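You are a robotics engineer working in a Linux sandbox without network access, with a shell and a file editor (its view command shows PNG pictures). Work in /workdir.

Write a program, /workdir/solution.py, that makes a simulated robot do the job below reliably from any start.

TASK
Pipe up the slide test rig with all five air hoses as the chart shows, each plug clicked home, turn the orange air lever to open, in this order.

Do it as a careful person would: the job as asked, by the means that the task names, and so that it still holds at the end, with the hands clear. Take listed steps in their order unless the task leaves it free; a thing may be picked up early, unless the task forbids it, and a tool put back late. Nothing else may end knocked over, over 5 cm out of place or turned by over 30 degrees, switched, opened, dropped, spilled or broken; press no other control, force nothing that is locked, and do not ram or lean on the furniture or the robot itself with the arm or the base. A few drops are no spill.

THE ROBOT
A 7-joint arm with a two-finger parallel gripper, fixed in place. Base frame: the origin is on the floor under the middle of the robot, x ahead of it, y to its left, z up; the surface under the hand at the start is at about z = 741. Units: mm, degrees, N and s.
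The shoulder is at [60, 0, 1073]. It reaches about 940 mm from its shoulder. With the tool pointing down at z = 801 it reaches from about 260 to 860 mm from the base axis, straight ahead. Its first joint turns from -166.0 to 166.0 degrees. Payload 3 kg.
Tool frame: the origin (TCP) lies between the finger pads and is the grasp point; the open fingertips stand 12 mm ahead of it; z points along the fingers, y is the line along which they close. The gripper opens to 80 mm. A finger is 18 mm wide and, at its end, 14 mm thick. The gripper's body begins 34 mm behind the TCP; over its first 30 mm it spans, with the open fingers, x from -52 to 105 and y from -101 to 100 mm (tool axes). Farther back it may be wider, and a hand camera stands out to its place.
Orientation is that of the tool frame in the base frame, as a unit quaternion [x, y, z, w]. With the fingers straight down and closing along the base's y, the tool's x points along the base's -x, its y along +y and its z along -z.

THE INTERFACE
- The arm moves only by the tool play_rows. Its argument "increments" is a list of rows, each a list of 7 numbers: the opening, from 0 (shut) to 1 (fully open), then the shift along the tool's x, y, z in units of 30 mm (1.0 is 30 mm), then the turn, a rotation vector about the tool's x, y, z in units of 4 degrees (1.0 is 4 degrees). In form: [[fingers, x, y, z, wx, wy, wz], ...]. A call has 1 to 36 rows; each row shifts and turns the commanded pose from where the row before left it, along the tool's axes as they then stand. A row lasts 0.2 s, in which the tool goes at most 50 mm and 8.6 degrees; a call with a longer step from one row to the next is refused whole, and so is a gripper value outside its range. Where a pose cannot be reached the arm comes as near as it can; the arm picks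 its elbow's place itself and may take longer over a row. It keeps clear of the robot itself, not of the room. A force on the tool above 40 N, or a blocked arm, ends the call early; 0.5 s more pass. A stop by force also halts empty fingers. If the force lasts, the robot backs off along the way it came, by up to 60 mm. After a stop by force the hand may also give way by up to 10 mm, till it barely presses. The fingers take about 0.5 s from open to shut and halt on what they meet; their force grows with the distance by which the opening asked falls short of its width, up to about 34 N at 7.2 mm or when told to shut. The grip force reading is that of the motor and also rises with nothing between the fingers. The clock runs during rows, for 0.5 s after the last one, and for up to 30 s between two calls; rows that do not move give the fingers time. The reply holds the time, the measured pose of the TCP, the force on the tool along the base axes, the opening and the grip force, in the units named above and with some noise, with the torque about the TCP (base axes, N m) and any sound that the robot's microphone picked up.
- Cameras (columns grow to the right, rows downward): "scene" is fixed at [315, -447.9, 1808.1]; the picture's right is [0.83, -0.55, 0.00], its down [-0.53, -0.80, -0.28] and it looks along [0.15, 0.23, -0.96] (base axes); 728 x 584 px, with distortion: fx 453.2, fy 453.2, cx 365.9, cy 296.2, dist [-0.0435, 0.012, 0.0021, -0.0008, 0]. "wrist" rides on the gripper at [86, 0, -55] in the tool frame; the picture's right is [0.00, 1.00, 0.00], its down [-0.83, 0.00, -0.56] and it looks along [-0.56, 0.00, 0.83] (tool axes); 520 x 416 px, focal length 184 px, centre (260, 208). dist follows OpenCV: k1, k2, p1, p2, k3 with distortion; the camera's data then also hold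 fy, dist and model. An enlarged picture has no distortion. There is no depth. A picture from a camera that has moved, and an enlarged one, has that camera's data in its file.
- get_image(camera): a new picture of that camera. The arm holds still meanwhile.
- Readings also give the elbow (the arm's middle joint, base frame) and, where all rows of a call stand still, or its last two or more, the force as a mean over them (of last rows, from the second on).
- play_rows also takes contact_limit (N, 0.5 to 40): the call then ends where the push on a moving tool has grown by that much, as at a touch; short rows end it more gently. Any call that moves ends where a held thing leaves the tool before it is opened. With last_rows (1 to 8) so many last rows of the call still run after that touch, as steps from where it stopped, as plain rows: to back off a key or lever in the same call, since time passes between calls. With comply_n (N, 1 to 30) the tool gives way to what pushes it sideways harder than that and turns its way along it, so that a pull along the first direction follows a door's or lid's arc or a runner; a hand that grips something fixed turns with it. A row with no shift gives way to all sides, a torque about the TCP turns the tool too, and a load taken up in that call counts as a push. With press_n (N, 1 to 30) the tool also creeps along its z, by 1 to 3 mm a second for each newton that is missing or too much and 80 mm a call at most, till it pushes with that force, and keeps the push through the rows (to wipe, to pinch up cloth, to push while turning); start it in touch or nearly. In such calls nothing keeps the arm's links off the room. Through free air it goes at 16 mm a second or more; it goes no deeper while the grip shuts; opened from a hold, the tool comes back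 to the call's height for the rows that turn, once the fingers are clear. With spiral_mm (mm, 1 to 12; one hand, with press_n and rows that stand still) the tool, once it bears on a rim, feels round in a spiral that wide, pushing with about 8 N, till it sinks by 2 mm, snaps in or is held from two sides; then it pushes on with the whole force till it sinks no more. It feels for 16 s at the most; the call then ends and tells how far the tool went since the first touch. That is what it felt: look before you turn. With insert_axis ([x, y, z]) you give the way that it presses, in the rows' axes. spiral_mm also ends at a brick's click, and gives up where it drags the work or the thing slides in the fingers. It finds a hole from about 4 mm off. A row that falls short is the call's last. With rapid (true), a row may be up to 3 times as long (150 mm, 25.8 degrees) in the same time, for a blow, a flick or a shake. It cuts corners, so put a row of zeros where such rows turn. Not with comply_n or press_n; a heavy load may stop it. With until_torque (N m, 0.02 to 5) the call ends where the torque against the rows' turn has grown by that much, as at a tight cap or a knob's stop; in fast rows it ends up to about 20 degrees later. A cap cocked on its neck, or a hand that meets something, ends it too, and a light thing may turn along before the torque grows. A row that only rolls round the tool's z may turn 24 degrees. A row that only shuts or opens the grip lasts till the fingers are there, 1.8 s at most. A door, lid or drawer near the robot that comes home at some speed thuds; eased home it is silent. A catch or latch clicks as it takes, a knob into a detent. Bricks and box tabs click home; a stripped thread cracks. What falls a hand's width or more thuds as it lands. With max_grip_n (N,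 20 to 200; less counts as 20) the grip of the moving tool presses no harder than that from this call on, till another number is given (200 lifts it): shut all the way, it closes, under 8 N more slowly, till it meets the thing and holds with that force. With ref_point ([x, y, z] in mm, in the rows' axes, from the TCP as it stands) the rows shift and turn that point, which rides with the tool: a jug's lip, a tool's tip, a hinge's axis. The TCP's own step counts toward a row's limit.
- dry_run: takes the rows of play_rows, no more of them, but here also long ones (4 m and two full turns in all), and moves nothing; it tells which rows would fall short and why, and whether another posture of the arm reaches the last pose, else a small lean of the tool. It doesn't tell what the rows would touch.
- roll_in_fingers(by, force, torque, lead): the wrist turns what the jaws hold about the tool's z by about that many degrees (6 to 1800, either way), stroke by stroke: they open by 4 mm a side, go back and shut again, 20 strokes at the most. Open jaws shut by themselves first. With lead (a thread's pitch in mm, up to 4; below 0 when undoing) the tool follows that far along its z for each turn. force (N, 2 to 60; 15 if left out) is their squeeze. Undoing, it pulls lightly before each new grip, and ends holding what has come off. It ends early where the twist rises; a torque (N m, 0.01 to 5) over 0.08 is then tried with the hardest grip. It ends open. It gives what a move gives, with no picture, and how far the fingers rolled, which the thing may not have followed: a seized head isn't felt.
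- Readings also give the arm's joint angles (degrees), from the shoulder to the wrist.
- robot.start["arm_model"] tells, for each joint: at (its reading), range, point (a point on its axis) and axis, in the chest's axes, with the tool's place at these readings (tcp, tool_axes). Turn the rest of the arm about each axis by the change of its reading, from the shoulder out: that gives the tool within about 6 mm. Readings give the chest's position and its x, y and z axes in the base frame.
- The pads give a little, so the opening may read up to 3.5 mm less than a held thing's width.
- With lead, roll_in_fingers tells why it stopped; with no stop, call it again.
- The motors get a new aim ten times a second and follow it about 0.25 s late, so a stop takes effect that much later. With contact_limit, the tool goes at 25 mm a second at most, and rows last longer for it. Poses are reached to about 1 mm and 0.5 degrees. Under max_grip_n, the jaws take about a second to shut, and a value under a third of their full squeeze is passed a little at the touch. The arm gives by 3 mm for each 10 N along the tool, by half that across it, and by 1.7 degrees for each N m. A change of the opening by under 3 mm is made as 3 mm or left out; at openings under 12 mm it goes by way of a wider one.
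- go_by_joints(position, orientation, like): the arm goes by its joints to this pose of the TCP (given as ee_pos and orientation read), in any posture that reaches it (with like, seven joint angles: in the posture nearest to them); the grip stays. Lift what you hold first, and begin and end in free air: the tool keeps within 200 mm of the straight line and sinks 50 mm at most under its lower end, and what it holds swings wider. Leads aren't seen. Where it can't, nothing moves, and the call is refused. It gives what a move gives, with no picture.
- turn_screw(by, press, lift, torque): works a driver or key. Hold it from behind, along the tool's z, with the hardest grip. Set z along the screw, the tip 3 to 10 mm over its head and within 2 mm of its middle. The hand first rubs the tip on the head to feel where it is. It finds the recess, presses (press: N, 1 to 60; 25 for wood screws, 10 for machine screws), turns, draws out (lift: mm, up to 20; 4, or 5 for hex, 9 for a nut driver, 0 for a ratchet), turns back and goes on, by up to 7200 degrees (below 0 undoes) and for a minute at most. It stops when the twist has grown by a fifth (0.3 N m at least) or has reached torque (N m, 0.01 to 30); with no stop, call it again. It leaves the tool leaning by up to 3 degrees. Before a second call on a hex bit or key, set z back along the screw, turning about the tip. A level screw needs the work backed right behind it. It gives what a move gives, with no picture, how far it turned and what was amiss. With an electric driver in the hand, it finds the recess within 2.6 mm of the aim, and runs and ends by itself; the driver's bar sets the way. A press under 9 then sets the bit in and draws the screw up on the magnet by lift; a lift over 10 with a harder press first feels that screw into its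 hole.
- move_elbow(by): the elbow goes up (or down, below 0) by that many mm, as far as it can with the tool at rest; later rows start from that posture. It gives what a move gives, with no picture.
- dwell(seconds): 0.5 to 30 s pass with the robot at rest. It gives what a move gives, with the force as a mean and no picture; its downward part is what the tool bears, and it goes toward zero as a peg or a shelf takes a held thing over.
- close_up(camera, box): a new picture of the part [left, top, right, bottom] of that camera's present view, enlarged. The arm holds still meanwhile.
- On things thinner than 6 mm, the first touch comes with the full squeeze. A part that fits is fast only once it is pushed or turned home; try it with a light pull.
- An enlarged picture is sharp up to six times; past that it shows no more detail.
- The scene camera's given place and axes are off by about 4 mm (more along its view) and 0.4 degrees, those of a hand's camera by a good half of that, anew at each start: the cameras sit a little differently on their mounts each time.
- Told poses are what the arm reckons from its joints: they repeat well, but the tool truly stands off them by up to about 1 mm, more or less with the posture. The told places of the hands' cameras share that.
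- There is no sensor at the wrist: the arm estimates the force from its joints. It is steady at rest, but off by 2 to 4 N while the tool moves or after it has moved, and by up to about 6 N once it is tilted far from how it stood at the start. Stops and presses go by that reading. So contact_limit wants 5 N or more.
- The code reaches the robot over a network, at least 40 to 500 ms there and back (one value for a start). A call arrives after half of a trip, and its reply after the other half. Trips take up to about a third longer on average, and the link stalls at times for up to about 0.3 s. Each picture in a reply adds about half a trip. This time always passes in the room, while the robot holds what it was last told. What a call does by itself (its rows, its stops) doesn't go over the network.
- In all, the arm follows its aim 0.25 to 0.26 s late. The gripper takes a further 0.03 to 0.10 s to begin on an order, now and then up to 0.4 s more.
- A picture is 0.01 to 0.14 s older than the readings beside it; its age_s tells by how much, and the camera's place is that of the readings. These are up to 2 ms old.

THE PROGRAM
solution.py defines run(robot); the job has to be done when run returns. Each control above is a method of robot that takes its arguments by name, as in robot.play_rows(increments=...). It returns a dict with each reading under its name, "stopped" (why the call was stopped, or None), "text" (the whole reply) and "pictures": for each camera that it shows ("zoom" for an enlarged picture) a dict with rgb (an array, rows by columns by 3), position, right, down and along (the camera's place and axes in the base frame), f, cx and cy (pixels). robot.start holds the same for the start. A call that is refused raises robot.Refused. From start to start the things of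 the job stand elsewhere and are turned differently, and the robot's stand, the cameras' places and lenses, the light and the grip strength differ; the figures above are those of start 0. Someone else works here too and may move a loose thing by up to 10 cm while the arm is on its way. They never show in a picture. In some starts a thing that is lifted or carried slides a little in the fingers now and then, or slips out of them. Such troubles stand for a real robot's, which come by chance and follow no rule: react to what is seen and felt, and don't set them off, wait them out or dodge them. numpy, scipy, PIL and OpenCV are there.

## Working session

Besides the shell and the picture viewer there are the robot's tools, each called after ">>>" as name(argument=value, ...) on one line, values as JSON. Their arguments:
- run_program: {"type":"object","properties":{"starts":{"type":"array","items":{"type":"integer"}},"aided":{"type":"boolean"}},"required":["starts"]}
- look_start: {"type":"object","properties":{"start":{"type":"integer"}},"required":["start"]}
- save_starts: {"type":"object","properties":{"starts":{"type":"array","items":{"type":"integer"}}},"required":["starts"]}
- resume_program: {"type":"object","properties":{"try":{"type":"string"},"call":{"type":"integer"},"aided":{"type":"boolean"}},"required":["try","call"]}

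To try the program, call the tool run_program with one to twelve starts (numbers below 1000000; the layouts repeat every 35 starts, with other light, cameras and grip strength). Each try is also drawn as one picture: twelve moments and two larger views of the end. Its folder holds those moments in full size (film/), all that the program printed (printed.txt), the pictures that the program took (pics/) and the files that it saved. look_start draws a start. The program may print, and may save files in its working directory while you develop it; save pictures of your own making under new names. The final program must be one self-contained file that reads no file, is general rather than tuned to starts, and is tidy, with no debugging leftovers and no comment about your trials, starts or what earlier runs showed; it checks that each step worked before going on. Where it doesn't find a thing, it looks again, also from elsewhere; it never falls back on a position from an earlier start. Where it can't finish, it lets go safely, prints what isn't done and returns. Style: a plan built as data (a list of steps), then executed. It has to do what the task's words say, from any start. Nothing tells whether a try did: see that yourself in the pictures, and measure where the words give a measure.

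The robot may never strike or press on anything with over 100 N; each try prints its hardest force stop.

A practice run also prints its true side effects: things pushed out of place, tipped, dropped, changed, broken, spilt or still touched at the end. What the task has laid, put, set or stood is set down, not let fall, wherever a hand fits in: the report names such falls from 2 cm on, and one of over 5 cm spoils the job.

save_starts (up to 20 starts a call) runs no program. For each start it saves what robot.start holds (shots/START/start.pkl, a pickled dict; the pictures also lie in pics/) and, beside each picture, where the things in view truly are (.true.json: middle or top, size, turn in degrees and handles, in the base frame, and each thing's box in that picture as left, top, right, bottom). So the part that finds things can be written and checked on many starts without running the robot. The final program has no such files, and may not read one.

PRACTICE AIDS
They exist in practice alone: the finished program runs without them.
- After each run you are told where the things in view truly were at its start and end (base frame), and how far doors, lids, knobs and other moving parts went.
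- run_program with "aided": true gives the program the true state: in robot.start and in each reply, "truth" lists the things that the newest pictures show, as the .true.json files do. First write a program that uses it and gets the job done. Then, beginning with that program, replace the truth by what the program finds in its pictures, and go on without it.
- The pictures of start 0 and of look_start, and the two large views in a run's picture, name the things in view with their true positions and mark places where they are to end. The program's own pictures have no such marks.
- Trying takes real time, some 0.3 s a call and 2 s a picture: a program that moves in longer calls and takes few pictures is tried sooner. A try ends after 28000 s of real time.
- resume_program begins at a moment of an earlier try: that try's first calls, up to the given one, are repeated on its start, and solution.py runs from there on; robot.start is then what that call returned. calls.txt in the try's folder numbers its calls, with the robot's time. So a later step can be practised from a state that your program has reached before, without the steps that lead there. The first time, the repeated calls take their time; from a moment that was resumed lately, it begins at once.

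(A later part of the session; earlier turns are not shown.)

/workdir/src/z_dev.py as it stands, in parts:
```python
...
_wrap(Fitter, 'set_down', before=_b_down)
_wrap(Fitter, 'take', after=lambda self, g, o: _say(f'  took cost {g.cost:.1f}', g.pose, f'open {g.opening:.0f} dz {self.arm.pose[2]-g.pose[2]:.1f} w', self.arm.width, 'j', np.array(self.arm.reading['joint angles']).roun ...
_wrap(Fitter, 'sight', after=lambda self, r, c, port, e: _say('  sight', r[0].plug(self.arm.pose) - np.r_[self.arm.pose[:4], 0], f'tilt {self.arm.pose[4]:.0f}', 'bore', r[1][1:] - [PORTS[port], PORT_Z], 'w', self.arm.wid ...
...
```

```bash
cd /workdir; cat src/e_job.py
```

```text
# --------------------------------------------------------------------- job

SURVEY_POSE = np.array([-91.0, 30.0, TABLE_Z + 366.0, 0.0, -22.0])
TABLE_LOW, TABLE_HIGH = (-380, -500), (0, 560)
CLEAR_Z = RIG_TOP + 20.0
CARRY_Z = PORT_Z + 24.0
PORT_VIEWS = [(-50, 0, 35, (-70, 70)), (-50, 0, -35, (-70, 70)), (-55, -190, 0, (-250, -170)),
              (-50, 270, 0, (170, 350))]


def changed(pose, **parts):
    """A copy of a tool pose with some of a, u, z, yaw and tilt replaced."""
    return np.array([parts.get(name, value) for name, value in zip(("a", "u", "z", "yaw", "tilt"), pose)], float)


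class Fitter:
    """Carries out the steps of the plan."""

    def __init__(self, robot):
        self.arm = Arm(robot)
        self.plugged = {}
        self.joined = []
        self.failed_at = []
        self.way_back = []
        self.scene = None

    # Finding the rig.

    def find_rig(self):
        arm = self.arm
        pictures = itertools.chain(arm.robot.start["pictures"].values(), self.look_around())
        frame = next(filter(None, (find_mat(View(picture, Frame())) for picture in pictures)), None)
        if frame is None:
            raise Setback("the mat in front of the rig is not to be seen")
        arm.frame = frame
        arm.swing(changed(SURVEY_POSE, z=SURVEY_POSE[2] + 40))
        arm.frame = find_mat(View(arm.call("get_image", camera="wrist")["pictures"]["wrist"], Frame())) or frame

    def look_around(self):
        arm = self.arm
        for azimuth in (0, -50, 50):
            arm.swing(np.r_[400 * unit(azimuth), TABLE_Z + 450, azimuth, -15])
            for camera in ("wrist", "scene"):
                yield arm.call("get_image", camera=camera)["pictures"][camera]

    def measure_ports(self):
        """Fit the rig's place and the hand camera's mount to the ports, seen from several sides."""
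        arm = self.arm
        sightings = []
        for index, (a, u, yaw, span) in enumerate([(-170, 0, 0, (-70, 70)), *PORT_VIEWS]):
            arm.travel([a, u, CLEAR_Z + (50 if index == 0 else 0), yaw, 14], opening=80, rest=1)
            view = arm.look_at(lattice([0], [span[0] - 45, span[1] + 45], [PORT_Z - 25, PORT_Z + 25]))
            if index == 0:
                shift = find_port_row(view)
                if shift is None:
                    raise Setback("the valve block's ports are not to be seen")
                arm.frame = arm.frame.moved(*shift, 0.0)
                view = arm.view(view.picture)
            for port in (u for u in PORTS.values() if span[0] <= u <= span[1]):
                bore = find_bore(view, port, 6)
                if bore is not None:
                    sightings.append((view.picture, port, view.project(bore)))
            arm.frame, arm.mount, misfit = adjust(arm.frame, arm.mount, sightings) if index > 1 else (
                arm.frame, arm.mount, 0)
        if len(sightings) < 12 or misfit > 2.0:
            raise Setback("the ports could not be measured")

    # Looking at the table.

    def rise(self):
        pose = self.arm.pose
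        return [changed(pose, z=CLEAR_Z)] if pose[2] < CLEAR_Z else []

    def survey(self, aside=0.0):
        """Look over the whole table, and note which ports hold their plugs."""
        arm, pose = self.arm, changed(SURVEY_POSE, u=SURVEY_POSE[1] + aside)
        arm.move(*self.rise(), pose, rest=1)
        if np.abs(arm.reading["joint angles"])[[2, 4]].max() > 40 or length(arm.pose - pose) > 5:
            arm.swing(pose)
        self.scene = Scene(arm.look_wide(), TABLE_LOW, TABLE_HIGH, PORT_COLOURS)
        self.plugged = {end.port: end for ends in self.scene.ends.values() for end in ends if end.port}

    def is_home(self, port):
        return port in self.plugged and self.plugged[port].pose[0] > SEATED_A - 2.2

    def look_down(self, place, yaw):
        """Look straight down on a place from near by, so that heights do not mislead."""
        arm = self.arm
        poses = [np.r_[place + 72 * unit(turn), TABLE_Z + 145, turn, -10] for turn in (yaw, yaw / 2, 0)]
        pose = next((pose for pose in poses if arm.posture(pose) is not None), np.r_[place, TABLE_Z + 145, 0, 0])
        arm.travel(pose, opening=40, rest=1)
        view = arm.look_at(at_height(place + 72 * unit(np.arange(0, 360, 30)), HOSE_Z))
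        return Scene(view, np.round(place) - 90, np.minimum(np.round(place) + 90, [0, np.inf]), {})

    def setbacks(self, places):
        return sum(3.0 * (length(places - other) < 15) for other in self.failed_at)

    # Handling plugs and hoses.

    def take(self, options, feel=0.0):
        """Come straight down on the best of these grasps, feeling that much deeper for the mat, and shut the jaws."""
        arm = self.arm
        tried = []
        for grasp in feasible(arm, options, self.plugged):
            pose = grasp.pose
            if len(tried) < 6 and all(length(pose[3:] - other) > 1 for other in tried):
                tried.append(pose[3:])
                if arm.can_follow(changed(pose, z=CLEAR_Z), pose):
                    break
        else:
            raise Setback("the hand cannot get there" if options else "there is no room for the jaws")
        arm.travel(changed(pose, z=CLEAR_Z), changed(pose, z=pose[2] + 45), changed(pose, z=pose[2] + 14),
                   pace=(48, 40, 16), opening=grasp.opening)
        self.lower(pose, feel)
        if arm.pose[2] > pose[2] + 6:
            raise Setback("a finger came down on something")
        if not arm.grip(0):
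            arm.move(changed(arm.pose, z=arm.pose[2] + 0.7))
            arm.grip(0)
        self.way_back = []
        return grasp

    def lower(self, pose, feel=0.0):
        """Come down the last few millimetres to a pose, and ease off if something is touched."""
        arm = self.arm
        free = arm.move(changed(pose, z=pose[2] + 4), changed(pose, z=pose[2] - feel), pace=(5, 1.1), contact_limit=6)
        if feel or not free:
            arm.move(changed(arm.pose, z=arm.pose[2] + 0.7))

    def carry(self, *poses, **options):
        """Lift what is held, bring it far enough from the rig to turn it, and go through the poses."""
        start = self.arm.pose
        lifted = changed(start, z=CARRY_Z)
        turning = np.linspace(start[3], poses[0][3], 12)
        for a in np.arange(start[0], start[0] - 130, -10):
            if all(hand_is_clear(changed(lifted, a=a, yaw=yaw), 14, ()) for yaw in turning):
                break
        backed = changed(lifted, a=a)
        share = min(30 / max(length(poses[0][:2] - backed[:2]), 1), 1)
        turned = changed(backed + share * (poses[0] - backed), yaw=poses[0][3])
        self.way_back = self.way_back or [turned, backed, lifted, changed(start, z=start[2] + 14)]
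        self.arm.travel(lifted, backed, *[turned] * (self.arm.posture(turned) is not None), *poses, pace=30, **options)

    def set_down(self, pose, opening, run_up=0.0):
        """Carry what is held to a pose on the table, the last `run_up` mm forward, and let go of it."""
        self.carry(np.r_[pose[:2] - run_up * unit(pose[3]), CARRY_Z, pose[3:]], changed(pose, z=pose[2] + 14))
        self.lower(pose)
        self.arm.grip(opening)

    def tug(self, hose, stuck):
        """Draw a hose along the table so that the plugs that are `stuck` can be taken."""
        plan = plan_tug(self.arm, self.scene, hose, stuck, self.plugged, self.setbacks)
        if plan is None:
            raise Setback(f"the {hose.colour} hose offers no hold")
        node, grasp, goal = plan
        self.failed_at.append(grasp.pose[:2])
        scene = self.look_down(grasp.pose[:2], grasp.pose[3])
        path, node = retrace(scene.sheet, hose, node)
        self.take([option for option in hose_grasps(scene, hose.colour, path, node)
                   if abs(option.pose[3] - grasp.pose[3]) < 60 and option.cost < grasp.cost + 4], feel=3.0)
        if not 0.8 < self.arm.width < 4.2:
            raise Setback(f"the jaws are not cleanly on the {hose.colour} hose")
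        self.set_down(goal, 20)
        self.failed_at.pop()

    def turn_round(self, hose, end):
        """Lay down a plug that is held the wrong way round, pointing more nearly to the rig."""
        yaws = np.arange(-120, 166, 15)
        spots = free_spots(self.scene, hose, end, end.pose[:2], yaws + 180, self.setbacks)
        tilt = self.arm.aim[4]
        options = [Grasp(cost, np.array([a, u, touch_height(tilt) + 1.5, heading - 180, tilt]), 22)
                   for cost, a, u, heading in spots]
        spot = next(feasible(self.arm, options, self.plugged), None)
        if spot is None:
            raise Setback(f"there is no room to turn the {hose.colour} plug round")
        self.set_down(spot.pose, 22)

    def lay_ready(self, hose, end, hold, port):
        """Lay the held plug on a free spot near its port, to be taken anew."""
        old_tilt, tilt = np.clip(-hold.turn[1], 0, 20), best_tilt(port)
        for _, a, u, heading in free_spots(self.scene, hose, end, np.array([-100, PORTS[port]]),
                                           np.arange(-45, 46, 15), self.setbacks):
            laid = hold.tool(np.r_[[a, u] + PLUG_HALF * unit(heading), PLUG_Z + 0.5], heading, old_tilt)
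            laid[2] = max(laid[2], touch_height(old_tilt) + 1.0)
            anew = np.r_[[a, u] + HOLD_AT * unit(heading), touch_height(tilt), heading, tilt]
            if all(hand_is_clear(pose, 22, self.plugged) and self.arm.posture(pose) is not None
                   for pose in (laid, anew)):
                return self.set_down(laid, 22, run_up=50)
        raise Setback(f"there is no room to lay the {hose.colour} plug down")

    def plug_in(self, hose, end, grasp, port, limit):
        """Take one plug, by a grasp that costs less than `limit`, and push it home in its port."""
        arm, colour = self.arm, hose.colour
        self.failed_at.append(end.pose[:2])
        scene = self.look_down(end.pose[:2], grasp.pose[3])
        near = [other for other in scene.ends[colour]
                if length(other.pose[:2] - end.pose[:2]) < (12 if end.seen else 45)
                and (end.seen or length(other.pose[:2] - hose.ends[0].pose[:2]) > 12)]
        if not near:
            raise Setback(f"the {colour} plug is not where it was expected")
        plug = min(near, key=lambda other: length(other.pose[:2] - end.pose[:2]))
        stub = trace_hose(scene.sheet, colour, plug.point(-PLUG_HALF - 1)[:2], plug.pose[3] + 180, [], 40)[None][1]
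        grasp = self.take([option for option in plug_grasps(scene, colour, plug, stub, port) if option.cost < limit])
        if not 9.5 < arm.width < 13:
            raise Setback(f"the jaws are not cleanly on the {colour} plug")
        if grasp.flipped:
            return self.turn_round(hose, end)
        hold = Hold.as_planned(arm.pose)
        if hold.tilt_for(port) is not None:
            hold = self.insert(colour, port, hold)
        if hold is not None:
            self.lay_ready(hose, end, hold, port)
        self.failed_at.pop()

    def sight(self, colour, port, hold):
        """How the plug sits in the jaws and where the port's bore is, from one picture."""
        arm = self.arm
        expected = hold.plug(arm.pose)
        view = arm.look_at(np.vstack([lattice([0], PORTS[port] + np.array([-9, 9]), [PORT_Z - 9, PORT_Z + 9]),
                                      expected[:3] + lattice([-28], [-10, 10], [-10, 8])]))
        plug, sharpness = fit_plug(view, colour, expected, [3.5, 1, 2.5, 1.5, 6], held=True)
        if sharpness < 0.55 or abs(plug[4] - expected[4]) > 8 or length(plug[:3] - expected[:3]) > 5:
            plug, sharpness = fit_plug(view, colour, plug, [3.5, 1, 2.5, 1.5, 6], held=True)
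        if sharpness < 0.4:
            raise Setback(f"the {colour} plug is not to be seen properly in the jaws")
        bore = find_bore(view, PORTS[port], 3.5)
        return Hold(arm.pose, plug), np.array([0, PORTS[port], PORT_Z]) if bore is None else bore

    def insert(self, colour, port, hold):
        """Carry the held plug to the port and push till it clicks; else give how it is still held."""
        arm = self.arm
        front = hold.tool([-38, PORTS[port], PORT_Z - 2], 0, hold.tilt_for(port))
        self.carry(changed(front, a=-110, z=CARRY_Z), front, rest=1)
        for _ in range(2):
            if arm.width < 9:
                raise Setback(f"the {colour} plug slipped out of the jaws")
            hold, bore = self.sight(colour, port, hold)
            if hold.tilt_for(port) is None:
                break
            home = hold.tool(bore + [SEATED_A + PLUG_HALF, 0, 0.7], 0, hold.tilt_for(port))
            if self.push(home):
                return None
            arm.travel(changed(home, a=home[0] - 20), front, pace=10, loaded=True, rest=1)
        return hold

    def push(self, home):
        """Push the held plug to the pose `home`, and past it till it clicks; then let go."""
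        arm = self.arm
        arm.heard("snap")
        if not arm.move(changed(home, a=home[0] - 15), changed(home, a=home[0] - 5), pace=(10, 2.5)):
            return False
        if arm.pose[0] < home[0] - 8.3:
            return False
        for depth in (8.0, 11.0):
            arm.move(changed(home, a=home[0] + depth), pace=2.5, loaded=True)
            if arm.heard("snap"):
                arm.move(changed(arm.aim, a=arm.pose[0] - 1), pace=5, loaded=True)
                arm.grip(22)
                return True
            if arm.force[0] < -26 or arm.reading["stopped"]:
                break
        return False

    def draw_out(self, port):
        """Take the plug that sticks in a port and draw it out. Gives how it is held."""
        arm, plug = self.arm, self.plugged[port].pose
        pose = np.array([plug[0] + HOLD_AT, PORTS[port], PORT_Z + 7, 0, best_tilt(port)])
        arm.travel(changed(pose, a=-80, z=CLEAR_Z), changed(pose, z=CLEAR_Z), changed(pose, z=pose[2] + 25), opening=22)
        arm.move(pose, pace=5, contact_limit=6)
        arm.grip(0)
        self.way_back = []
        if not 9.5 < arm.width < 14:
            raise Setback(f"the jaws are not cleanly on the plug in {port}")
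        hold = Hold(arm.pose, plug)
        arm.travel(changed(arm.pose, a=-68), pace=8)
        self.way_back = [np.array([-125, PORTS[port], z, 0, pose[4]]) for z in (CARRY_Z, touch_height(pose[4]) + 15)]
        return hold

    def reseat(self, port):
        """Push home a plug that sticks in its port but has not clicked."""
        if self.insert(PORT_COLOURS[port], port, self.draw_out(port)) is not None:
            raise Setback(f"the plug in {port} does not click home")

    def unplug(self, hose, end):
        """Draw a plug out of its port and lay it down."""
        hold = self.draw_out(end.port)
        self.lay_ready(hose, end, hold, end.port)

    def hose_on_finger(self):
        """Whether a hose hangs over the top of a finger pad."""
        pose, half = self.arm.pose, self.arm.width / 2
        pads = lattice([9], np.outer([-1, 1], half + np.arange(1.5, 8, 2)).ravel(), np.arange(-10, 7, 2))
        points = pose[:3] + pads @ tool_axes(*pose[3:]).T
        view = self.arm.look_at(points)
        return max((view.sample(colour, points) > 0.6).sum() for colour in HOSE_LENGTH) > 3

    def let_go(self):
        """Put down whatever is still held, back where it came from, and raise the hand with nothing on it."""
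        arm = self.arm
        if arm.opening == 0:
            if arm.width > 0.8 and self.way_back:
                pose, above = arm.pose, self.way_back[-1]
                arm.move(changed(pose, a=min(pose[0], -110), z=CARRY_Z), *self.way_back, pace=20)
                self.lower(changed(above, z=above[2] - 13))
            arm.grip(min(max(arm.width + 10, 22), 80))
        for opening in (55, 70, 80):
            if not self.rise():
                return
            arm.move(changed(arm.pose, z=arm.pose[2] + 40), pace=20)
            if not self.hose_on_finger():
                break
            print("A hose hangs on a finger; laying it off.")
            low = changed(arm.pose, a=min(arm.pose[0], -125), z=touch_height(0) + 10, tilt=0)
            arm.move(changed(low, z=CARRY_Z), changed(low, z=low[2] + 12), pace=15)
            self.lower(low)
            arm.grip(opening)
        arm.move(*self.rise(), pace=25)

    # The steps of the plan.

    def pick_hose(self, colour, ports):
        """The hose that is already in one of these ports, or else the loose one nearest to them."""
        hoses = [hose for hose in self.scene.hoses(colour, self.joined)
                 if all(end.port in (None, *ports) for end in hose.ends)]
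        if not hoses:
            raise Setback(f"no {colour} hose is to be seen")
        middle = np.mean([PORTS[port] for port in ports])
        return min(hoses, key=lambda hose: (all(end.port is None for end in hose.ends),
                                            abs(hose.path[:, 1].mean() - middle) + 100 * (not hose.whole)))

    def stray_end(self, colour, ports):
        """A plug in one of these ports whose hose is seen to run elsewhere than to the other, with that hose."""
        for hose in self.scene.hoses(colour, self.joined):
            inside = [end for end in hose.ends if end.port in ports]
            if hose.whole and len(inside) == 1:
                return hose, inside[0]
        return None

    def advance(self, colour, ports, attempt):
        """Do the one next thing that brings this hose nearer to its ports; later attempts are less choosy."""
        for port in ports:
            if port in self.plugged and not self.is_home(port):
                return self.reseat(port)
        hose = self.pick_hose(colour, ports)
        limit = GOOD_ENOUGH + max(attempt - 7, 0)
        options, stuck = [], []
        for end, port in assign_ports(hose, ports):
            grasps = plug_grasps(self.scene, colour, end, hose.leaving(end)[:10], port)
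            grasp = next(feasible(self.arm, grasps, self.plugged), None)
            cost = np.inf if grasp is None else grasp.cost if end.seen else GOOD_ENOUGH - 1
            cost += self.setbacks(end.pose[:2]) + snag_cost(hose, hose.node(end), np.array([-110, PORTS[port]]))
            if cost < limit:
                options.append((cost + 4.0 * hampers(hose, end, port), end, grasp, port))
            else:
                stuck.append(end)
        if not options:
            return self.tug(hose, stuck)
        _, end, grasp, port = min(options, key=lambda option: option[0])
        if stuck and attempt < 4 and (stuck[0].pose[0] > -130 or hampers(hose, end, port)):
            return self.tug(hose, stuck)
        return self.plug_in(hose, end, grasp, port, limit + 0.5)

    def connect(self, colour, *ports):
        doubts = 0
        for attempt in range(30):
            try:
                if self.scene is None:
                    self.survey((0, 0, 0, 0, 90, -90)[(attempt + 4 * doubts) % 6])
                if not all(self.is_home(port) for port in ports):
                    self.advance(colour, ports, attempt)
                elif (stray := self.stray_end(colour, ports)) is None:
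                    self.joined.append(set(ports))
                    return
                elif (doubts := (doubts + 1) % 4) == 0:
                    self.unplug(*stray)
            except Setback as setback:
                print(f"{' - '.join(ports)}: {setback}")
            self.let_go()
            self.scene = None
        raise Setback(f"the {colour} hose could not be plugged into {' and '.join(ports)}")

    def check_hoses(self):
        """Put right whatever has come out again."""
        for _ in range(4):
            undone = [hose for hose in CHART if not all(self.is_home(port) for port in hose[1:])]
            if not undone:
                return
            for hose in undone:
                self.connect(*hose)
        raise Setback("the plugs do not all stay home")

    def lever_angle(self):
        """How far the lever is turned from shut, as seen from above, or None."""
        arm = self.arm
        arm.travel(*self.rise(), np.r_[LEVER_PIVOT + [-20, -10], LEVER_Z + 110, 0, -10], opening=80, rest=1)
        view = arm.look_at(at_height(LEVER_PIVOT + 75 * unit(np.arange(0, 360, 30)), LEVER_Z))
        angles = np.arange(-20.0, 111)
        spokes = LEVER_PIVOT + np.arange(20, 52, 4)[:, None, None] * unit(-90 - angles)
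        orange = view.sample("orange", at_height(spokes, LEVER_Z - 2)).mean(axis=0)
        return angles[orange > 0.85 * orange.max()].mean() if orange.max() > 0.6 else None

    def open_lever(self):
        arm = self.arm

        def grip_at(angle):
            return np.r_[LEVER_PIVOT + LEVER_ARM * unit(-90 - angle), LEVER_Z, 90 - angle, 0]

        for _ in range(4):
            angle = self.lever_angle()
            if angle is None:
                continue
            if angle > 84:
                arm.move(SURVEY_POSE)
                return
            arm.travel(changed(grip_at(angle), z=LEVER_Z + 60), changed(grip_at(angle), z=LEVER_Z + 30), opening=32)
            arm.move(grip_at(angle), pace=5, contact_limit=8)
            arm.grip(0)
            arm.move(*[grip_at(turned) for turned in np.linspace(angle, 92, 16)[1:]])
            arm.grip(32)
            arm.move(changed(arm.pose, z=LEVER_Z + 60), pace=20)
        raise Setback("the lever is not seen to be open")


PLAN = [("find_rig",),
        ("measure_ports",),
        *[("connect", *hose) for hose in CHART],
        ("check_hoses",),
        ("open_lever",)]


def run(robot):
    fitter = Fitter(robot)
    for index, (action, *details) in enumerate(PLAN):
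        try:
            getattr(fitter, action)(*details)
        except Setback as setback:
            fitter.let_go()
            print(f"Stopped: {setback}. Not done:", "; ".join(" ".join(step) for step in PLAN[index:]))
            return
    print("All five hoses are plugged in and the air lever is open.")
```

```bash
cd /workdir; sed -i "s/_wrap(Fitter, 'take', after=lambda self, g, o: /_wrap(Fitter, 'take', after=lambda self, g, o, **k: /" src/z_dev.py; tmp/mk.sh; cat src/a_head.py src/c_arm.py
```

```text
1532 solution.py
"""Pipe up the slide test rig as its chart shows, then open the air lever.

The work is done in the rig's frame: the origin is under port P on the face of
the rig, the first axis (a) runs into the rig, the second (u) to the left along
it, and the third is the height. Lengths are in mm and angles in degrees.
A tool pose is (a, u, z, yaw, tilt); a plug's pose is (a, u, z, heading, pitch).
"""
import itertools
from dataclasses import dataclass

import cv2
import numpy as np
from scipy import ndimage, optimize
from scipy.spatial.transform import Rotation

# The rig, the hoses and the bench.
TABLE_Z = 741.0
HOSE_Z = TABLE_Z + 3.0
PLUG_Z = TABLE_Z + 6.5
PORT_Z = TABLE_Z + 41.0
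RIG_TOP = TABLE_Z + 108.0
PORTS = {"AIR": 350.0, "OPEN A": 250.0, "SHUT A": 170.0, "A2": 70.0, "A4": 35.0,
         "P": 0.0, "B4": -35.0, "B2": -70.0, "SHUT B": -170.0, "OPEN B": -250.0}
CHART = [("yellow", "B4", "OPEN B"), ("yellow", "A4", "OPEN A"), ("blue", "B2", "SHUT B"),
         ("blue", "A2", "SHUT A"), ("red", "P", "AIR")]
PORT_COLOURS = {port: colour for colour, *ports in CHART for port in ports}
HOSE_LENGTH = {"blue": 315.0, "yellow": 455.0, "red": 625.0}
PLUG_HALF = 23.0
SEATED_A = -13.0
MAT_CENTRE = np.array([-175.0, 39.0])
MAT_HALF = np.array([128.0, 418.0])
LEVER_PIVOT = np.array([26.0, 350.0])
LEVER_ARM = 46.0
LEVER_Z = TABLE_Z + 104.0

# The hand, in the tool's frame.
CAMERA_PLACE = np.array([86.0, 0.0, -55.0])
CAMERA_AXES = np.array([[0.0, 1.0, 0.0], [-0.83, 0.0, -0.56], [-0.56, 0.0, 0.83]])
FINGER_WIDTH = 18.0
FINGER_THICKNESS = 14.0


class Setback(Exception):
    """A step did not turn out as planned."""


# ---------------------------------------------------------------- geometry

def unit(heading):
    angle = np.radians(heading)
    return np.stack([np.cos(angle), np.sin(angle)], axis=-1)


def bearing(vector):
    return np.degrees(np.arctan2(vector[..., 1], vector[..., 0]))


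def wrap(angle):
    return (angle + 180.0) % 360.0 - 180.0


def length(vector):
    return np.linalg.norm(vector, axis=-1)


def at_height(points, z):
    points = np.asarray(points, float)
    return np.concatenate([points, np.broadcast_to(z, points.shape[:-1])[..., None]], axis=-1)


def mesh(*axes):
    return np.stack(np.meshgrid(*axes, indexing="ij"), axis=-1)


def lattice(*axes):
    return mesh(*axes).reshape(-1, len(axes)).astype(float)


def tool_axes(yaw, tilt):
    """Fingers down, leaning forward by `tilt`, with the camera behind them."""
    return Rotation.from_euler("ZY", [yaw, -tilt], degrees=True).as_matrix() * [-1, 1, -1]


def plug_axis(pose):
    pitch = np.radians(pose[..., 4])
    return at_height(unit(pose[..., 3]) * np.cos(pitch)[..., None], np.sin(pitch))


def maximise(score, guess, spread, rounds=8, count=240):
    """Cross-entropy search; `score` rates an array of parameter rows."""
    random = np.random.default_rng(0)
    mean, spread = np.array(guess, float), np.array(spread, float)
    cover = np.diag(spread ** 2)
    for _ in range(rounds):
        rows = random.multivariate_normal(mean, cover, count, method="eigh")
        best = rows[np.argsort(score(rows))[-count // 8:]]
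        cover = 0.75 * (best - mean).T @ (best - mean) / len(best) + 0.25 * cover
        mean = best.mean(axis=0)
    return mean, float(score(mean[None])[0])


class Frame:
    """A level frame, placed and turned in the robot's base frame."""

    def __init__(self, x=0.0, y=0.0, yaw=0.0, z=0.0):
        self.origin = np.array([x, y, z], float)
        self.yaw = yaw
        self.axes = Rotation.from_euler("z", yaw, degrees=True).as_matrix()

    def to_base(self, points):
        return self.origin + np.asarray(points) @ self.axes.T

    def from_base(self, points):
        return (np.asarray(points) - self.origin) @ self.axes

    def moved(self, a, u, yaw, z=0.0):
        x, y, height = self.to_base([a, u, z])
        return Frame(x, y, self.yaw + yaw, height)


# --------------------------------------------------------------------- arm

class Joints:
    """The arm's kinematics, to tell which poses it takes with its elbow up."""

    def __init__(self, start):
        model, chest = start["arm_model"], np.array(start["chest position"])
        self.at, self.range = np.array(model["at"]), np.array(model["range"])
        self.points, self.tcp = np.array(model["point"]) + chest, np.array(model["tcp"]) + chest
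        self.axes = np.array(model["axis"]) / length(np.array(model["axis"]))[:, None]
        self.tool = np.array(model["tool_axes"]).T

    def forward(self, angles):
        """The tool's place and axes, and their Jacobian."""
        turns = Rotation.from_rotvec(self.axes * (angles - self.at)[:, None], degrees=True).as_matrix()
        turn, shift, axes, points = np.eye(3), np.zeros(3), [], []
        for axis, point, step in zip(self.axes, self.points, turns):
            axes.append(turn @ axis)
            points.append(turn @ point + shift)
            shift, turn = shift + turn @ (point - step @ point), turn @ step
        place, axes = turn @ self.tcp + shift, np.array(axes)
        return place, turn @ self.tool, np.vstack([np.cross(axes, place - points).T, 200 * axes.T])

    def solve(self, place, yaw, tilt):
        """Joint angles, with the arm in one upright plane, that come nearest to a base-frame pose.

        Gives None if the pose is out of reach, or if its sideways lean would wring the wrist.
        """
        azimuth = bearing(place - self.points[0])
        outward, sideways = tilt * unit(yaw - azimuth)
        axes = tool_axes(azimuth, outward)
        angles = np.array([azimuth, 25, 0, 120, 0, 35, 0])
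        for _ in range(25):
            now, turned, jacobian = self.forward(angles)
            error = np.r_[place - now, 200 * Rotation.from_matrix(axes @ turned.T).as_rotvec()]
            if length(error) < 3.0:
                angles[6] += azimuth - yaw
                spare = np.minimum(angles - self.range[:, 0], self.range[:, 1] - angles)
                wring = np.degrees(np.arctan2(abs(sideways), max(angles[5], 6.0)))
                return angles if spare.min() > 8 and wring < min(55, spare[6] + 15) else None
            jacobian[:, [2, 4]] = 0.0
            change = jacobian.T @ np.linalg.solve(jacobian @ jacobian.T + 100 * np.eye(6), error)
            angles = angles + np.clip(np.degrees(change), -20, 20)
        return None


class Arm:
    """Moves the tool and takes pictures, in the rig's frame."""

    def __init__(self, robot):
        self.robot = robot
        self.joints = Joints(robot.start)
        self.frame, self.mount = Frame(), np.zeros(6)
        self.reading = robot.start
        self.opening = robot.start["grip_width"]
        self.aim = np.zeros(5)
        self.sounds = ""

    def call(self, control, **arguments):
        try:
            reply = getattr(self.robot, control)(**arguments)
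        except self.robot.Refused as refusal:
            raise Setback(f"{control} was refused: {refusal}") from refusal
        self.sounds += "".join(line for line in reply["text"].splitlines() if line.startswith("heard"))
        if "ee_pos" in reply:
            self.reading = reply
        return reply

    def heard(self, sound):
        """Whether this sound came since the last time of asking."""
        answer = sound in self.sounds
        self.sounds = self.sounds.replace(sound, "")
        return answer

    @property
    def width(self):
        return self.reading["grip_width"]

    @property
    def force(self):
        return np.array(self.reading["contact_force"]) @ self.frame.axes

    @property
    def pose(self):
        axes = self.frame.axes.T @ Rotation.from_quat(self.reading["orientation"]).as_matrix()
        yaw = self.aim[3] + wrap(bearing(-axes[:, 0]) - self.aim[3])
        return np.r_[self.frame.from_base(self.reading["ee_pos"]), yaw, -np.degrees(np.arcsin(axes[2, 0]))]

    def in_base(self, pose):
        return self.frame.to_base(pose[:3]), self.frame.axes @ tool_axes(*pose[3:])

    def posture(self, pose):
        return self.joints.solve(self.frame.to_base(pose[:3]), pose[3] + self.frame.yaw, pose[4])

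    def rows(self, poses, pace, loaded=False):
        """Rows through the poses, at `pace` mm a row (one number, or one for each pose).

        With `loaded` they go on from the last aim, which a load keeps the tool away from.
        """
        if loaded:
            before, (place, axes) = self.aim, self.in_base(self.aim)
        else:
            before, place = self.pose, np.array(self.reading["ee_pos"])
            axes = Rotation.from_quat(self.reading["orientation"]).as_matrix()
        rows = []
        for pose, step in zip(np.array(poses, float), np.broadcast_to(pace, len(poses))):
            change = pose - before
            count = int(np.ceil(max(length(change[:3]) / step, length(change[3:]) / 8, 1)))
            for index in range(1, count + 1):
                next_place, next_axes = self.in_base(before + change * index / count)
                turn = Rotation.from_matrix(axes.T @ next_axes).as_rotvec(degrees=True)
                shift = axes.T @ (next_place - place)
                rows.append([self.opening / 80, *(shift / 30).tolist(), *(turn / 4).tolist()])
                place, axes = next_place, next_axes
            before = pose
        return rows

    def can_follow(self, *poses):
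        return "fall short" not in self.call("dry_run", increments=self.rows(poses, 60)[:36])["text"]

    def move(self, *poses, pace=48.0, opening=None, rest=0, loaded=False, **limits):
        """Go through the poses and rest for so many rows. Gives False if the arm was stopped."""
        self.opening = self.opening if opening is None else float(opening)
        rows = self.rows(poses, pace, loaded) + [[self.opening / 80] + [0] * 6] * rest
        self.aim = np.array(poses[-1], float) if poses else self.aim
        for first in range(0, len(rows), 36):
            if self.call("play_rows", increments=rows[first:first + 36], **limits)["stopped"]:
                self.aim = self.pose
                return False
        return True

    def travel(self, *poses, **options):
        """Move through free air, and make sure of having arrived."""
        self.move(*poses, **options)
        miss = self.pose - poses[-1]
        if length(miss[:3]) > 5 or length(miss[3:]) > 4:
            raise Setback(f"the arm did not arrive ({self.reading['stopped']})")

    def swing(self, pose):
        """Go to a pose high above the bench by the joints, ending with the elbow up."""
        place, axes = self.in_base(pose)
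        like = self.posture(pose)
        posture = {} if like is None else {"like": like.tolist()}
        self.call("go_by_joints", position=place.tolist(),
                  orientation=Rotation.from_matrix(axes).as_quat().tolist(), **posture)
        self.aim = np.array(pose, float)

    def grip(self, opening):
        return self.move(opening=opening, rest=1)

    def view(self, picture):
        return View(picture, self.frame, self.mount)

    def zoom(self, box):
        return self.call("close_up", camera="wrist", box=[int(side) for side in box])["pictures"]["zoom"]

    def look_at(self, points):
        """An enlarged view from the hand of the part of its picture that holds these points."""
        wrist = self.robot.start["pictures"]["wrist"]
        rows, columns = wrist["rgb"].shape[:2]
        pose = self.pose
        axes = tool_axes(*pose[3:])
        local = ((points - pose[:3]) @ axes - CAMERA_PLACE) @ CAMERA_AXES.T
        pixels = local[:, :2] / local[:, 2:] * wrist["f"] + [wrist["cx"], wrist["cy"]]
        size = np.array([columns, rows])
        half = size / 2 * np.clip((np.ptp(pixels, axis=0) / size).max(), 1 / 6, 1)
        middle = np.clip((pixels.min(axis=0) + pixels.max(axis=0)) / 2, half, size - half)
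        return self.view(self.zoom([*(middle - half), *(middle + half)]))

    def look_wide(self):
        """Two enlarged halves of the hand's picture, joined."""
        left, right = self.zoom([10, 45, 260, 245]), self.zoom([260, 45, 510, 245])
        return self.view({**left, "rgb": np.hstack([left["rgb"], right["rgb"]])})
```

```bash
cd /workdir; cat src/d_plan.py
```

```text
# ---------------------------------------------------------------- planning

HAND = np.vstack([lattice([-18, 18], np.linspace(-101, 101, 21), [-34]),
                  lattice([-26, 26], [-101, 101], [-70, -100]),
                  lattice([-52, -31], [-16, 0, 16], [-45, -82]),
                  lattice([91], [-25, -12, 0, 12, 25], [-52]),
                  lattice([107], [-25, 25], [-73])])
HOLD_AT = -7.0
GOOD_ENOUGH = 5.0


@dataclass
class Grasp:
    cost: float
    pose: np.ndarray
    opening: float
    flipped: bool = False


class Hold:
    """How a plug sits in the jaws."""

    def __init__(self, tool, plug):
        self.offset = (plug[:3] - tool[:3]) @ tool_axes(*tool[3:])
        self.turn = wrap(plug[3:] - tool[3:])

    @classmethod
    def as_planned(cls, tool):
        return cls(tool, np.r_[tool[:2] - HOLD_AT * unit(tool[3]), PLUG_Z, tool[3], 0])

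    def plug(self, tool):
        return np.r_[tool[:3] + tool_axes(*tool[3:]) @ self.offset, tool[3:] + self.turn]

    def tool(self, tip, heading, tilt):
        """The tool's pose that puts the plug's tip at a place."""
        pose = np.r_[0, 0, 0, heading - self.turn[0], tilt]
        return pose + np.r_[tip - End(self.plug(pose)).point(PLUG_HALF), 0, 0]

    def tilt_for(self, port):
        """The tool's lean for pushing the plug into this port, or None if it needs a new grip."""
        tilt = np.clip(-self.turn[1], least_tilt(port), 27)
        ahead, _, height, _, pitch = self.plug(np.array([0, 0, 0, 0, tilt]))
        return tilt if abs(pitch) < 4.5 and 2.5 < ahead < 14 and -13 < height < 1 else None


def touch_height(tilt):
    """The tool's height when its fingertips touch the mat."""
    return TABLE_Z + 1.2 + unit(tilt) @ [12.0, FINGER_WIDTH / 2]


def least_tilt(port):
    """The lean that keeps the hand's body off the valves and the lever when a plug goes home."""
    return 16.0 if port == "AIR" else 5.0 if 0 < abs(PORTS[port]) < 100 else 0.0


def best_tilt(port):
    return max(least_tilt(port) + 4, 12.0)


def hand_is_clear(pose, opening, plugged):
    """Whether the hand keeps off the rig and off the plugs in it."""
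    reach = opening / 2 + FINGER_THICKNESS
    fingers = lattice([-9, 9], [-reach, -opening / 2, opening / 2, reach], [12, -15])
    a, u, z = (pose[:3] + np.vstack([HAND, fingers]) @ tool_axes(*pose[3:]).T).T
    hit = (a > -5) & (z < RIG_TOP)
    for port in plugged:
        hit |= (a > -40) & (np.abs(u - PORTS[port]) < 13) & (z < PORT_Z + 9.5)
    return not hit.any()


def jaw_clutter(sheet, clutter, own, place, yaw, opening):
    """The cost of other things lying within the jaws, and of the thing itself lying under a finger."""
    reach = opening / 2 + FINGER_THICKNESS + 1
    local = lattice(np.arange(-10.0, 10.1, 2), np.arange(-reach, reach + 0.1, 1.5))
    points = place + local[:, :1] * unit(yaw) + local[:, 1:] * unit(yaw + 90)
    under = np.abs(local[:, 1]) > opening / 2 - 1
    return 0.4 * (sheet.read(clutter, points).sum() + sheet.read(own, points[under]).sum())


def snag_cost(hose, node, targets):
    """The cost of carrying a node of a hose to each target, back over a strand that covers the hose near by."""
    crossings = hose.path[hose.covered] - hose.path[node]
    nearness = ramp(np.abs(hose.arcs[hose.covered] - hose.arcs[node]), 130, 70)
    beyond = (targets - hose.path[node]) @ crossings.T >= (crossings ** 2).sum(axis=1)
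    return 7.0 * (beyond * nearness).max(axis=-1, initial=0.0)


def plug_grasps(scene, colour, end, stub, port):
    """Ways to take a plug from the table.

    Near the rig the hand comes down askew and the closing jaws turn the plug. A plug that points
    away from the rig is taken the wrong way round, to be laid down better.
    """
    sheet = scene.sheet
    clutter = scene.clutter(colour, stub, [end])
    own = np.zeros_like(clutter)
    sheet.draw(own, stub, 5, 1.0)
    options = []
    for skew, slide, flipped in itertools.product((0, -15, 15, -30, 30, -42, 42, -52, 52), (0, -3, 3), (False, True)):
        place = end.point(HOLD_AT + slide + abs(skew) / 12)[:2]
        yaw = wrap(end.pose[3] + skew + 180 * flipped)
        cosine, sine = unit(abs(skew))
        opening = min((FINGER_WIDTH * sine + 13) / cosine, 46) + 8
        cost = jaw_clutter(sheet, clutter, own, place, yaw, opening) + (skew / 30) ** 2 + 0.1 * abs(slide)
        for tilt in (0.0, 12.0) if flipped else (best_tilt(port), best_tilt(port) - 3, 5.0, 0.0, 23.0):
            extra = 4.0 if flipped else 1.5 if tilt < least_tilt(port) else 0.05 * abs(best_tilt(port) - tilt)
            options.append(Grasp(cost + extra, np.r_[place, touch_height(tilt) + 1.3, yaw, tilt], opening, flipped))
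    return options


def feasible(arm, options, plugged):
    """The grasps that the hand has room and reach for, the cheapest first."""
    for grasp in sorted(options, key=lambda option: option.cost):
        if hand_is_clear(grasp.pose, grasp.opening, plugged) and arm.posture(grasp.pose) is not None:
            yield grasp


def hose_grasps(scene, colour, path, node):
    """Ways to pinch a hose at one node of its path."""
    sheet = scene.sheet
    near = path[max(node - 10, 0):node + 11]
    clutter = scene.clutter(colour, near)
    own = np.zeros_like(clutter)
    sheet.draw(own, near, 5, 1.0)
    heading = bearing(path[min(node + 2, len(path) - 1)] - path[max(node - 2, 0)])
    bend = np.abs(wrap(np.diff(bearing(np.diff(path[max(node - 6, 0):node + 7:2], axis=0))))).sum()
    options = []
    for skew, turn in itertools.product((0, -25, 25, -45, 45, -58, 58, -67, 67), (0, 180)):
        yaw = wrap(heading + skew + turn)
        cosine, sine = unit(abs(skew))
        opening = (FINGER_WIDTH * sine + 5) / cosine + 12
        cost = jaw_clutter(sheet, clutter, own, path[node], yaw, opening)
        cost += (skew / 50) ** 2 + (yaw / 150) ** 2 + (bend / 90) ** 2
        for tilt in (0.0, 14.0, 25.0):
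            options.append(Grasp(cost + tilt / 25, np.r_[path[node], touch_height(tilt), yaw, tilt], opening))
    return options


def place_cost(sheet, crowd, centres, headings):
    """How awkward it would be to take plugs that lie at these places."""
    cosine, sine = np.abs(np.moveaxis(unit(headings), -1, 0))
    room = np.maximum(101 * sine + 20 * cosine, 55) + 20
    cost = (np.maximum(room + centres[..., 0], 0) / 20) ** 2
    cost += (np.maximum(-centres[..., 0] - 280, 0) / 15) ** 2
    cost += (np.maximum(np.abs(centres[..., 1] - 60) - 360, 0) / 20) ** 2
    cost += 3.0 * ramp(np.abs(wrap(headings)), 85, 135)
    return cost + sum(weight * sheet.read(crowd, centres - behind * unit(headings))
                      for behind, weight in ((5, 36.0), (40, 10.0), (70, 6.0)))


def trail(end, slack, start, targets):
    """Where a plug ends up, and its heading, when its hose is drawn from start to each target."""
    boot = np.tile(end.point(-PLUG_HALF)[:2], (len(targets), 1))
    centre = np.tile(end.pose[:2], (len(targets), 1))
    slack = max(0.93 * slack, length(boot[0] - start))
    for share in np.linspace(0.05, 1, 20):
        hand = start + share * (targets - start)
        span = length(boot - hand)[:, None]
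        boot = hand + (boot - hand) * np.minimum(slack / span, 1.0)
        centre = boot + PLUG_HALF * (centre - boot) / length(centre - boot)[:, None]
    return centre, bearing(centre - boot)


def tug_outcome(sheet, crowd, hose, stuck, node, targets):
    """The cost of how the plugs lie after a node of the hose is drawn to each target, and the turn of the hose there."""
    start = hose.path[node]
    cost, turns, weights, centres, idle = 0.0, 0.0, 0.0, [], 1.0
    for end in hose.ends:
        slack = hose.slack(end)[node]
        if end.port:
            boot = end.point(-PLUG_HALF)[:2]
            for reach, penalty in ((slack, 100.0), (hose.least_slack(end)[node], 1.5)):
                cost += penalty * (length(targets - boot) > max(0.85 * reach - 15, length(start - boot)))
            continue
        centre, heading = trail(end, slack, start, targets)
        unmoved = ramp(length(centre - end.pose[:2]), 35, 15)
        at_rest = length(hose.path - targets[:, None]) < hose.slack(end) - slack - 40
        gaps = length(np.linspace(targets, centre, 12)[:, :, None] - hose.path).min(axis=0)
        awkward = place_cost(sheet, crowd, centre, heading)
        awkward += 3.0 * ramp(np.where(at_rest, gaps, np.inf).min(axis=1), 25, 10)
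        if end in stuck:
            cost += np.maximum(awkward, 5.0 * unmoved) + min(slack, 160) / 80
            idle *= unmoved
        else:
            cost += awkward * (1 - unmoved)
        turns += wrap(bearing(centre - targets) - bearing(end.pose[:2] - start)) / slack ** 2
        weights += 1 / slack ** 2
        centres.append(centre)
    if len(centres) == 2:
        cost += 14.0 * ramp(length(centres[0] - centres[1]), 75, 30)
    return cost + 20.0 * idle, turns / weights


def plan_tug(arm, scene, hose, stuck, plugged, setbacks):
    """Where to pinch a hose and where to draw it so that the plugs that are `stuck` can be taken.

    Gives the node of the hose's path, the grasp and the tool's pose at the end, or None.
    """
    path = hose.path
    crowd = cv2.GaussianBlur(scene.clutter(hose.colour, path, hose.ends), (0, 0), 15)
    shifts = np.vstack([far * unit(np.arange(0, 360, 20)) for far in (45, 75, 110, 150, 200, 250)])
    plans = []
    for node in range(3, len(path) - 3, 3):
        if any(end.port and hose.slack(end)[node] < 100 for end in hose.ends) or path[node, 0] < -330:
            continue
        grasp = next(feasible(arm, hose_grasps(scene, hose.colour, path, node), plugged), None)
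        if grasp is None:
            continue
        targets = path[node] + shifts
        cost, turns = tug_outcome(scene.sheet, crowd, hose, stuck, node, targets)
        cost += 1.5 * grasp.cost + setbacks(path[node]) + length(shifts) / 120 + snag_cost(hose, node, targets)
        cost += 100.0 * (np.abs(targets - [-192, 40]) > [123, 480]).any(axis=1)
        for index in np.argsort(cost)[:8]:
            yaw = np.clip(grasp.pose[3] + turns[index], -95, 130)
            plans.append((cost[index], node, grasp, np.r_[targets[index], touch_height(0) + 6, yaw, 0]))
    for cost, node, grasp, goal in sorted(plans, key=lambda plan: plan[0]):
        if cost < 100 and hand_is_clear(goal, 20, plugged) and arm.posture(goal) is not None:
            return node, grasp, goal
    return None


def free_spots(scene, hose, end, near, headings, setbacks):
    """Rows of (cost, a, u, heading) for laying down the plug `end`, the best first."""
    crowd = cv2.GaussianBlur(scene.clutter(hose.colour, hose.path, hose.ends), (0, 0), 15)
    spots = lattice(np.arange(-280, -69, 15), near[1] + np.arange(-150, 151, 15), headings)
    places, headings = spots[:, :2], spots[:, 2]
    cost = place_cost(scene.sheet, crowd, places, headings) + np.abs(wrap(headings)) / 40
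    cost += length(places - near) / 80 + setbacks(places)
    for other in hose.ends:
        if other.port:
            span = length(places - PLUG_HALF * unit(headings) - other.point(-PLUG_HALF)[:2])
            cost += 100.0 * (span > HOSE_LENGTH[hose.colour] - 70)
        elif other is not end:
            cost += 5.0 * ramp(length(places - other.pose[:2]), 70, 30)
    return np.c_[cost, spots][np.argsort(cost)[:600]]


def hampers(hose, end, port):
    """Whether putting this plug in first would draw the hose across its other plug."""
    other, = (other for other in hose.ends if other is not end)
    if other.port:
        return False
    front = np.array([-100.0, PORTS[port]])
    path = hose.leaving(end)
    at_rest = length(path - front) + 60 < np.sort(hose.slack(end))
    corners = end.pose[:2], np.array([-35, PORTS[port]]), path[at_rest.argmax() if at_rest.any() else -1]
    strands = np.vstack([np.linspace(front, corner, 30) for corner in corners])
    return length(strands[:, None] - np.vstack([hose.leaving(other)[:10], other.pose[:2]])).min() < 22


def assign_ports(hose, ports):
    """Pairs of a loose plug and its port, chosen so that the hose will not cross itself."""
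    free = [port for port in sorted(ports, key=PORTS.get) if all(end.port != port for end in hose.ends)]
    loose = [end for end in hose.ends if end.port is None]
    if len(loose) == 2:
        first, last = (end.pose[3] for end in hose.ends)
        headings = np.r_[first + 180, bearing(np.diff(hose.path[::2], axis=0)), last]
        if wrap(np.diff(headings)).sum() + wrap(first) - wrap(last) > 0:
            free.reverse()
    return list(zip(loose, free))
```

>>> run_program(starts=[4,9], aided=true)

```text
start 4: the program ran to its end; ended at 475 s after 304 calls; force stops 0; side effects: none; picture: runs/023_start4/film.png
truly, at the start (base frame, mm): red air hose middle [385.0, 340.0, 744.0]; red hose plug middle [481.0, 190.0, 748.0], turned -140.0 degrees; red hose plug middle [515.0, 218.0, 748.0], turned -140.0 degrees; yellow air hose middle [245.0, 461.0, 745.0]; yellow hose plug middle [327.0, 351.0, 748.0], turned -134.0 degrees; yellow hose plug middle [357.0, 382.0, 748.0], turned -134.0 degrees; blue air hose middle [415.0, 428.0, 745.0]; blue hose plug middle [499.0, 368.0, 748.0], turned -114.0 degrees; blue hose plug middle [516.0, 408.0, 748.0], turned -114.0 degrees; yellow air hose middle [643.0, 220.0, 745.0]; yellow hose plug middle [549.0, 317.0, 748.0], turned 36.0 degrees; yellow hose plug middle [584.0, 342.0, 748.0], turned 36.0 degrees; blue air hose middle [723.0, 105.0, 744.0]; blue hose plug middle [647.0, 175.0, 748.0], turned 35.0 degrees; blue hose plug middle [682.0, 200.0, 748.0], turned 35.0 degrees; orange air lever middle [447.0, 594.0, 836.0], turned to 0.0 degrees (shut 0.0, open 90.0)
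truly, at the end (base frame, mm): red air hose middle [438.0, 387.0, 761.0]; red hose plug middle [641.0, 344.0, 783.0], turned -45.0 degrees; red hose plug middle [394.0, 592.0, 782.0], turned -45.0 degrees; yellow air hose middle [438.0, 386.0, 758.0]; yellow hose plug middle [616.0, 369.0, 782.0], turned -45.0 degrees; yellow hose plug middle [464.0, 521.0, 782.0], turned -45.0 degrees; blue air hose middle [486.0, 361.0, 764.0]; blue hose plug middle [592.0, 394.0, 782.0], turned -45.0 degrees; blue hose plug middle [521.0, 464.0, 782.0], turned -45.0 degrees; yellow air hose middle [704.0, 175.0, 760.0]; yellow hose plug middle [666.0, 319.0, 782.0], turned -45.0 degrees; yellow hose plug middle [818.0, 167.0, 782.0], turned -45.0 degrees; blue air hose middle [654.0, 199.0, 763.0]; blue hose plug middle [690.0, 295.0, 783.0], turned -45.0 degrees; blue hose plug middle [761.0, 224.0, 783.0], turned -45.0 degrees; orange air lever middle [396.0, 594.0, 836.0], turned to 90.0 degrees (shut 0.0, open 90.0)
truly, parts that move: orange air lever turns from 0 (shut) to 90 (open) degrees: 0 at the start, 0 to 90 on the way, 90 at the end
PAIRS OK [475s c304] !! done | surveys 17 tugs 6 setbacks 0 pops 0 lay 0 hang 0 stray 0

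start 9: the program ran to its end; ended at 333 s after 224 calls; force stops 0; side effects: none; picture: runs/023_start9/film.png
truly, at the start (base frame, mm): red air hose middle [142.0, -354.0, 744.0]; red hose plug middle [-2.0, -458.0, 748.0], turned 133.0 degrees; red hose plug middle [28.0, -490.0, 748.0], turned 133.0 degrees; yellow air hose middle [445.0, -276.0, 746.0]; yellow hose plug middle [335.0, -353.0, 748.0], turned 133.0 degrees; yellow hose plug middle [365.0, -385.0, 748.0], turned 133.0 degrees; blue air hose middle [441.0, -176.0, 745.0]; blue hose plug middle [408.0, -274.0, 748.0], turned 173.0 degrees; blue hose plug middle [451.0, -279.0, 748.0], turned 173.0 degrees; yellow air hose middle [190.0, -573.0, 744.0]; yellow hose plug middle [248.0, -448.0, 748.0], turned -34.0 degrees; yellow hose plug middle [285.0, -473.0, 748.0], turned -34.0 degrees; blue air hose middle [107.0, -541.0, 745.0]; blue hose plug middle [167.0, -458.0, 748.0], turned -49.0 degrees; blue hose plug middle [197.0, -491.0, 748.0], turned -49.0 degrees; orange air lever middle [558.0, -341.0, 836.0], turned to 0.0 degrees (shut 0.0, open 90.0)
truly, at the end (base frame, mm): red air hose middle [329.0, -320.0, 755.0]; red hose plug middle [309.0, -535.0, 782.0], turned -135.0 degrees; red hose plug middle [556.0, -288.0, 783.0], turned -136.0 degrees; yellow air hose middle [341.0, -349.0, 756.0]; yellow hose plug middle [333.0, -510.0, 782.0], turned -135.0 degrees; yellow hose plug middle [485.0, -358.0, 782.0], turned -135.0 degrees; blue air hose middle [346.0, -370.0, 763.0]; blue hose plug middle [358.0, -485.0, 783.0], turned -135.0 degrees; blue hose plug middle [429.0, -415.0, 783.0], turned -135.0 degrees; yellow air hose middle [183.0, -597.0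, 754.0]; yellow hose plug middle [284.0, -560.0, 782.0], turned -135.0 degrees; yellow hose plug middle [132.0, -712.0, 783.0], turned -133.0 degrees; blue air hose middle [152.0, -579.0, 763.0]; blue hose plug middle [259.0, -585.0, 782.0], turned -135.0 degrees; blue hose plug middle [188.0, -655.0, 783.0], turned -136.0 degrees; orange air lever middle [558.0, -290.0, 836.0], turned to 90.0 degrees (shut 0.0, open 90.0)
truly, parts that move: orange air lever turns from 0 (shut) to 90 (open) degrees: 0 at the start, 0 to 90 on the way, 90 at the end
PAIRS OK [333s c224] !! done | surveys 12 tugs 1 setbacks 0 pops 0 lay 0 hang 0 stray 0
```

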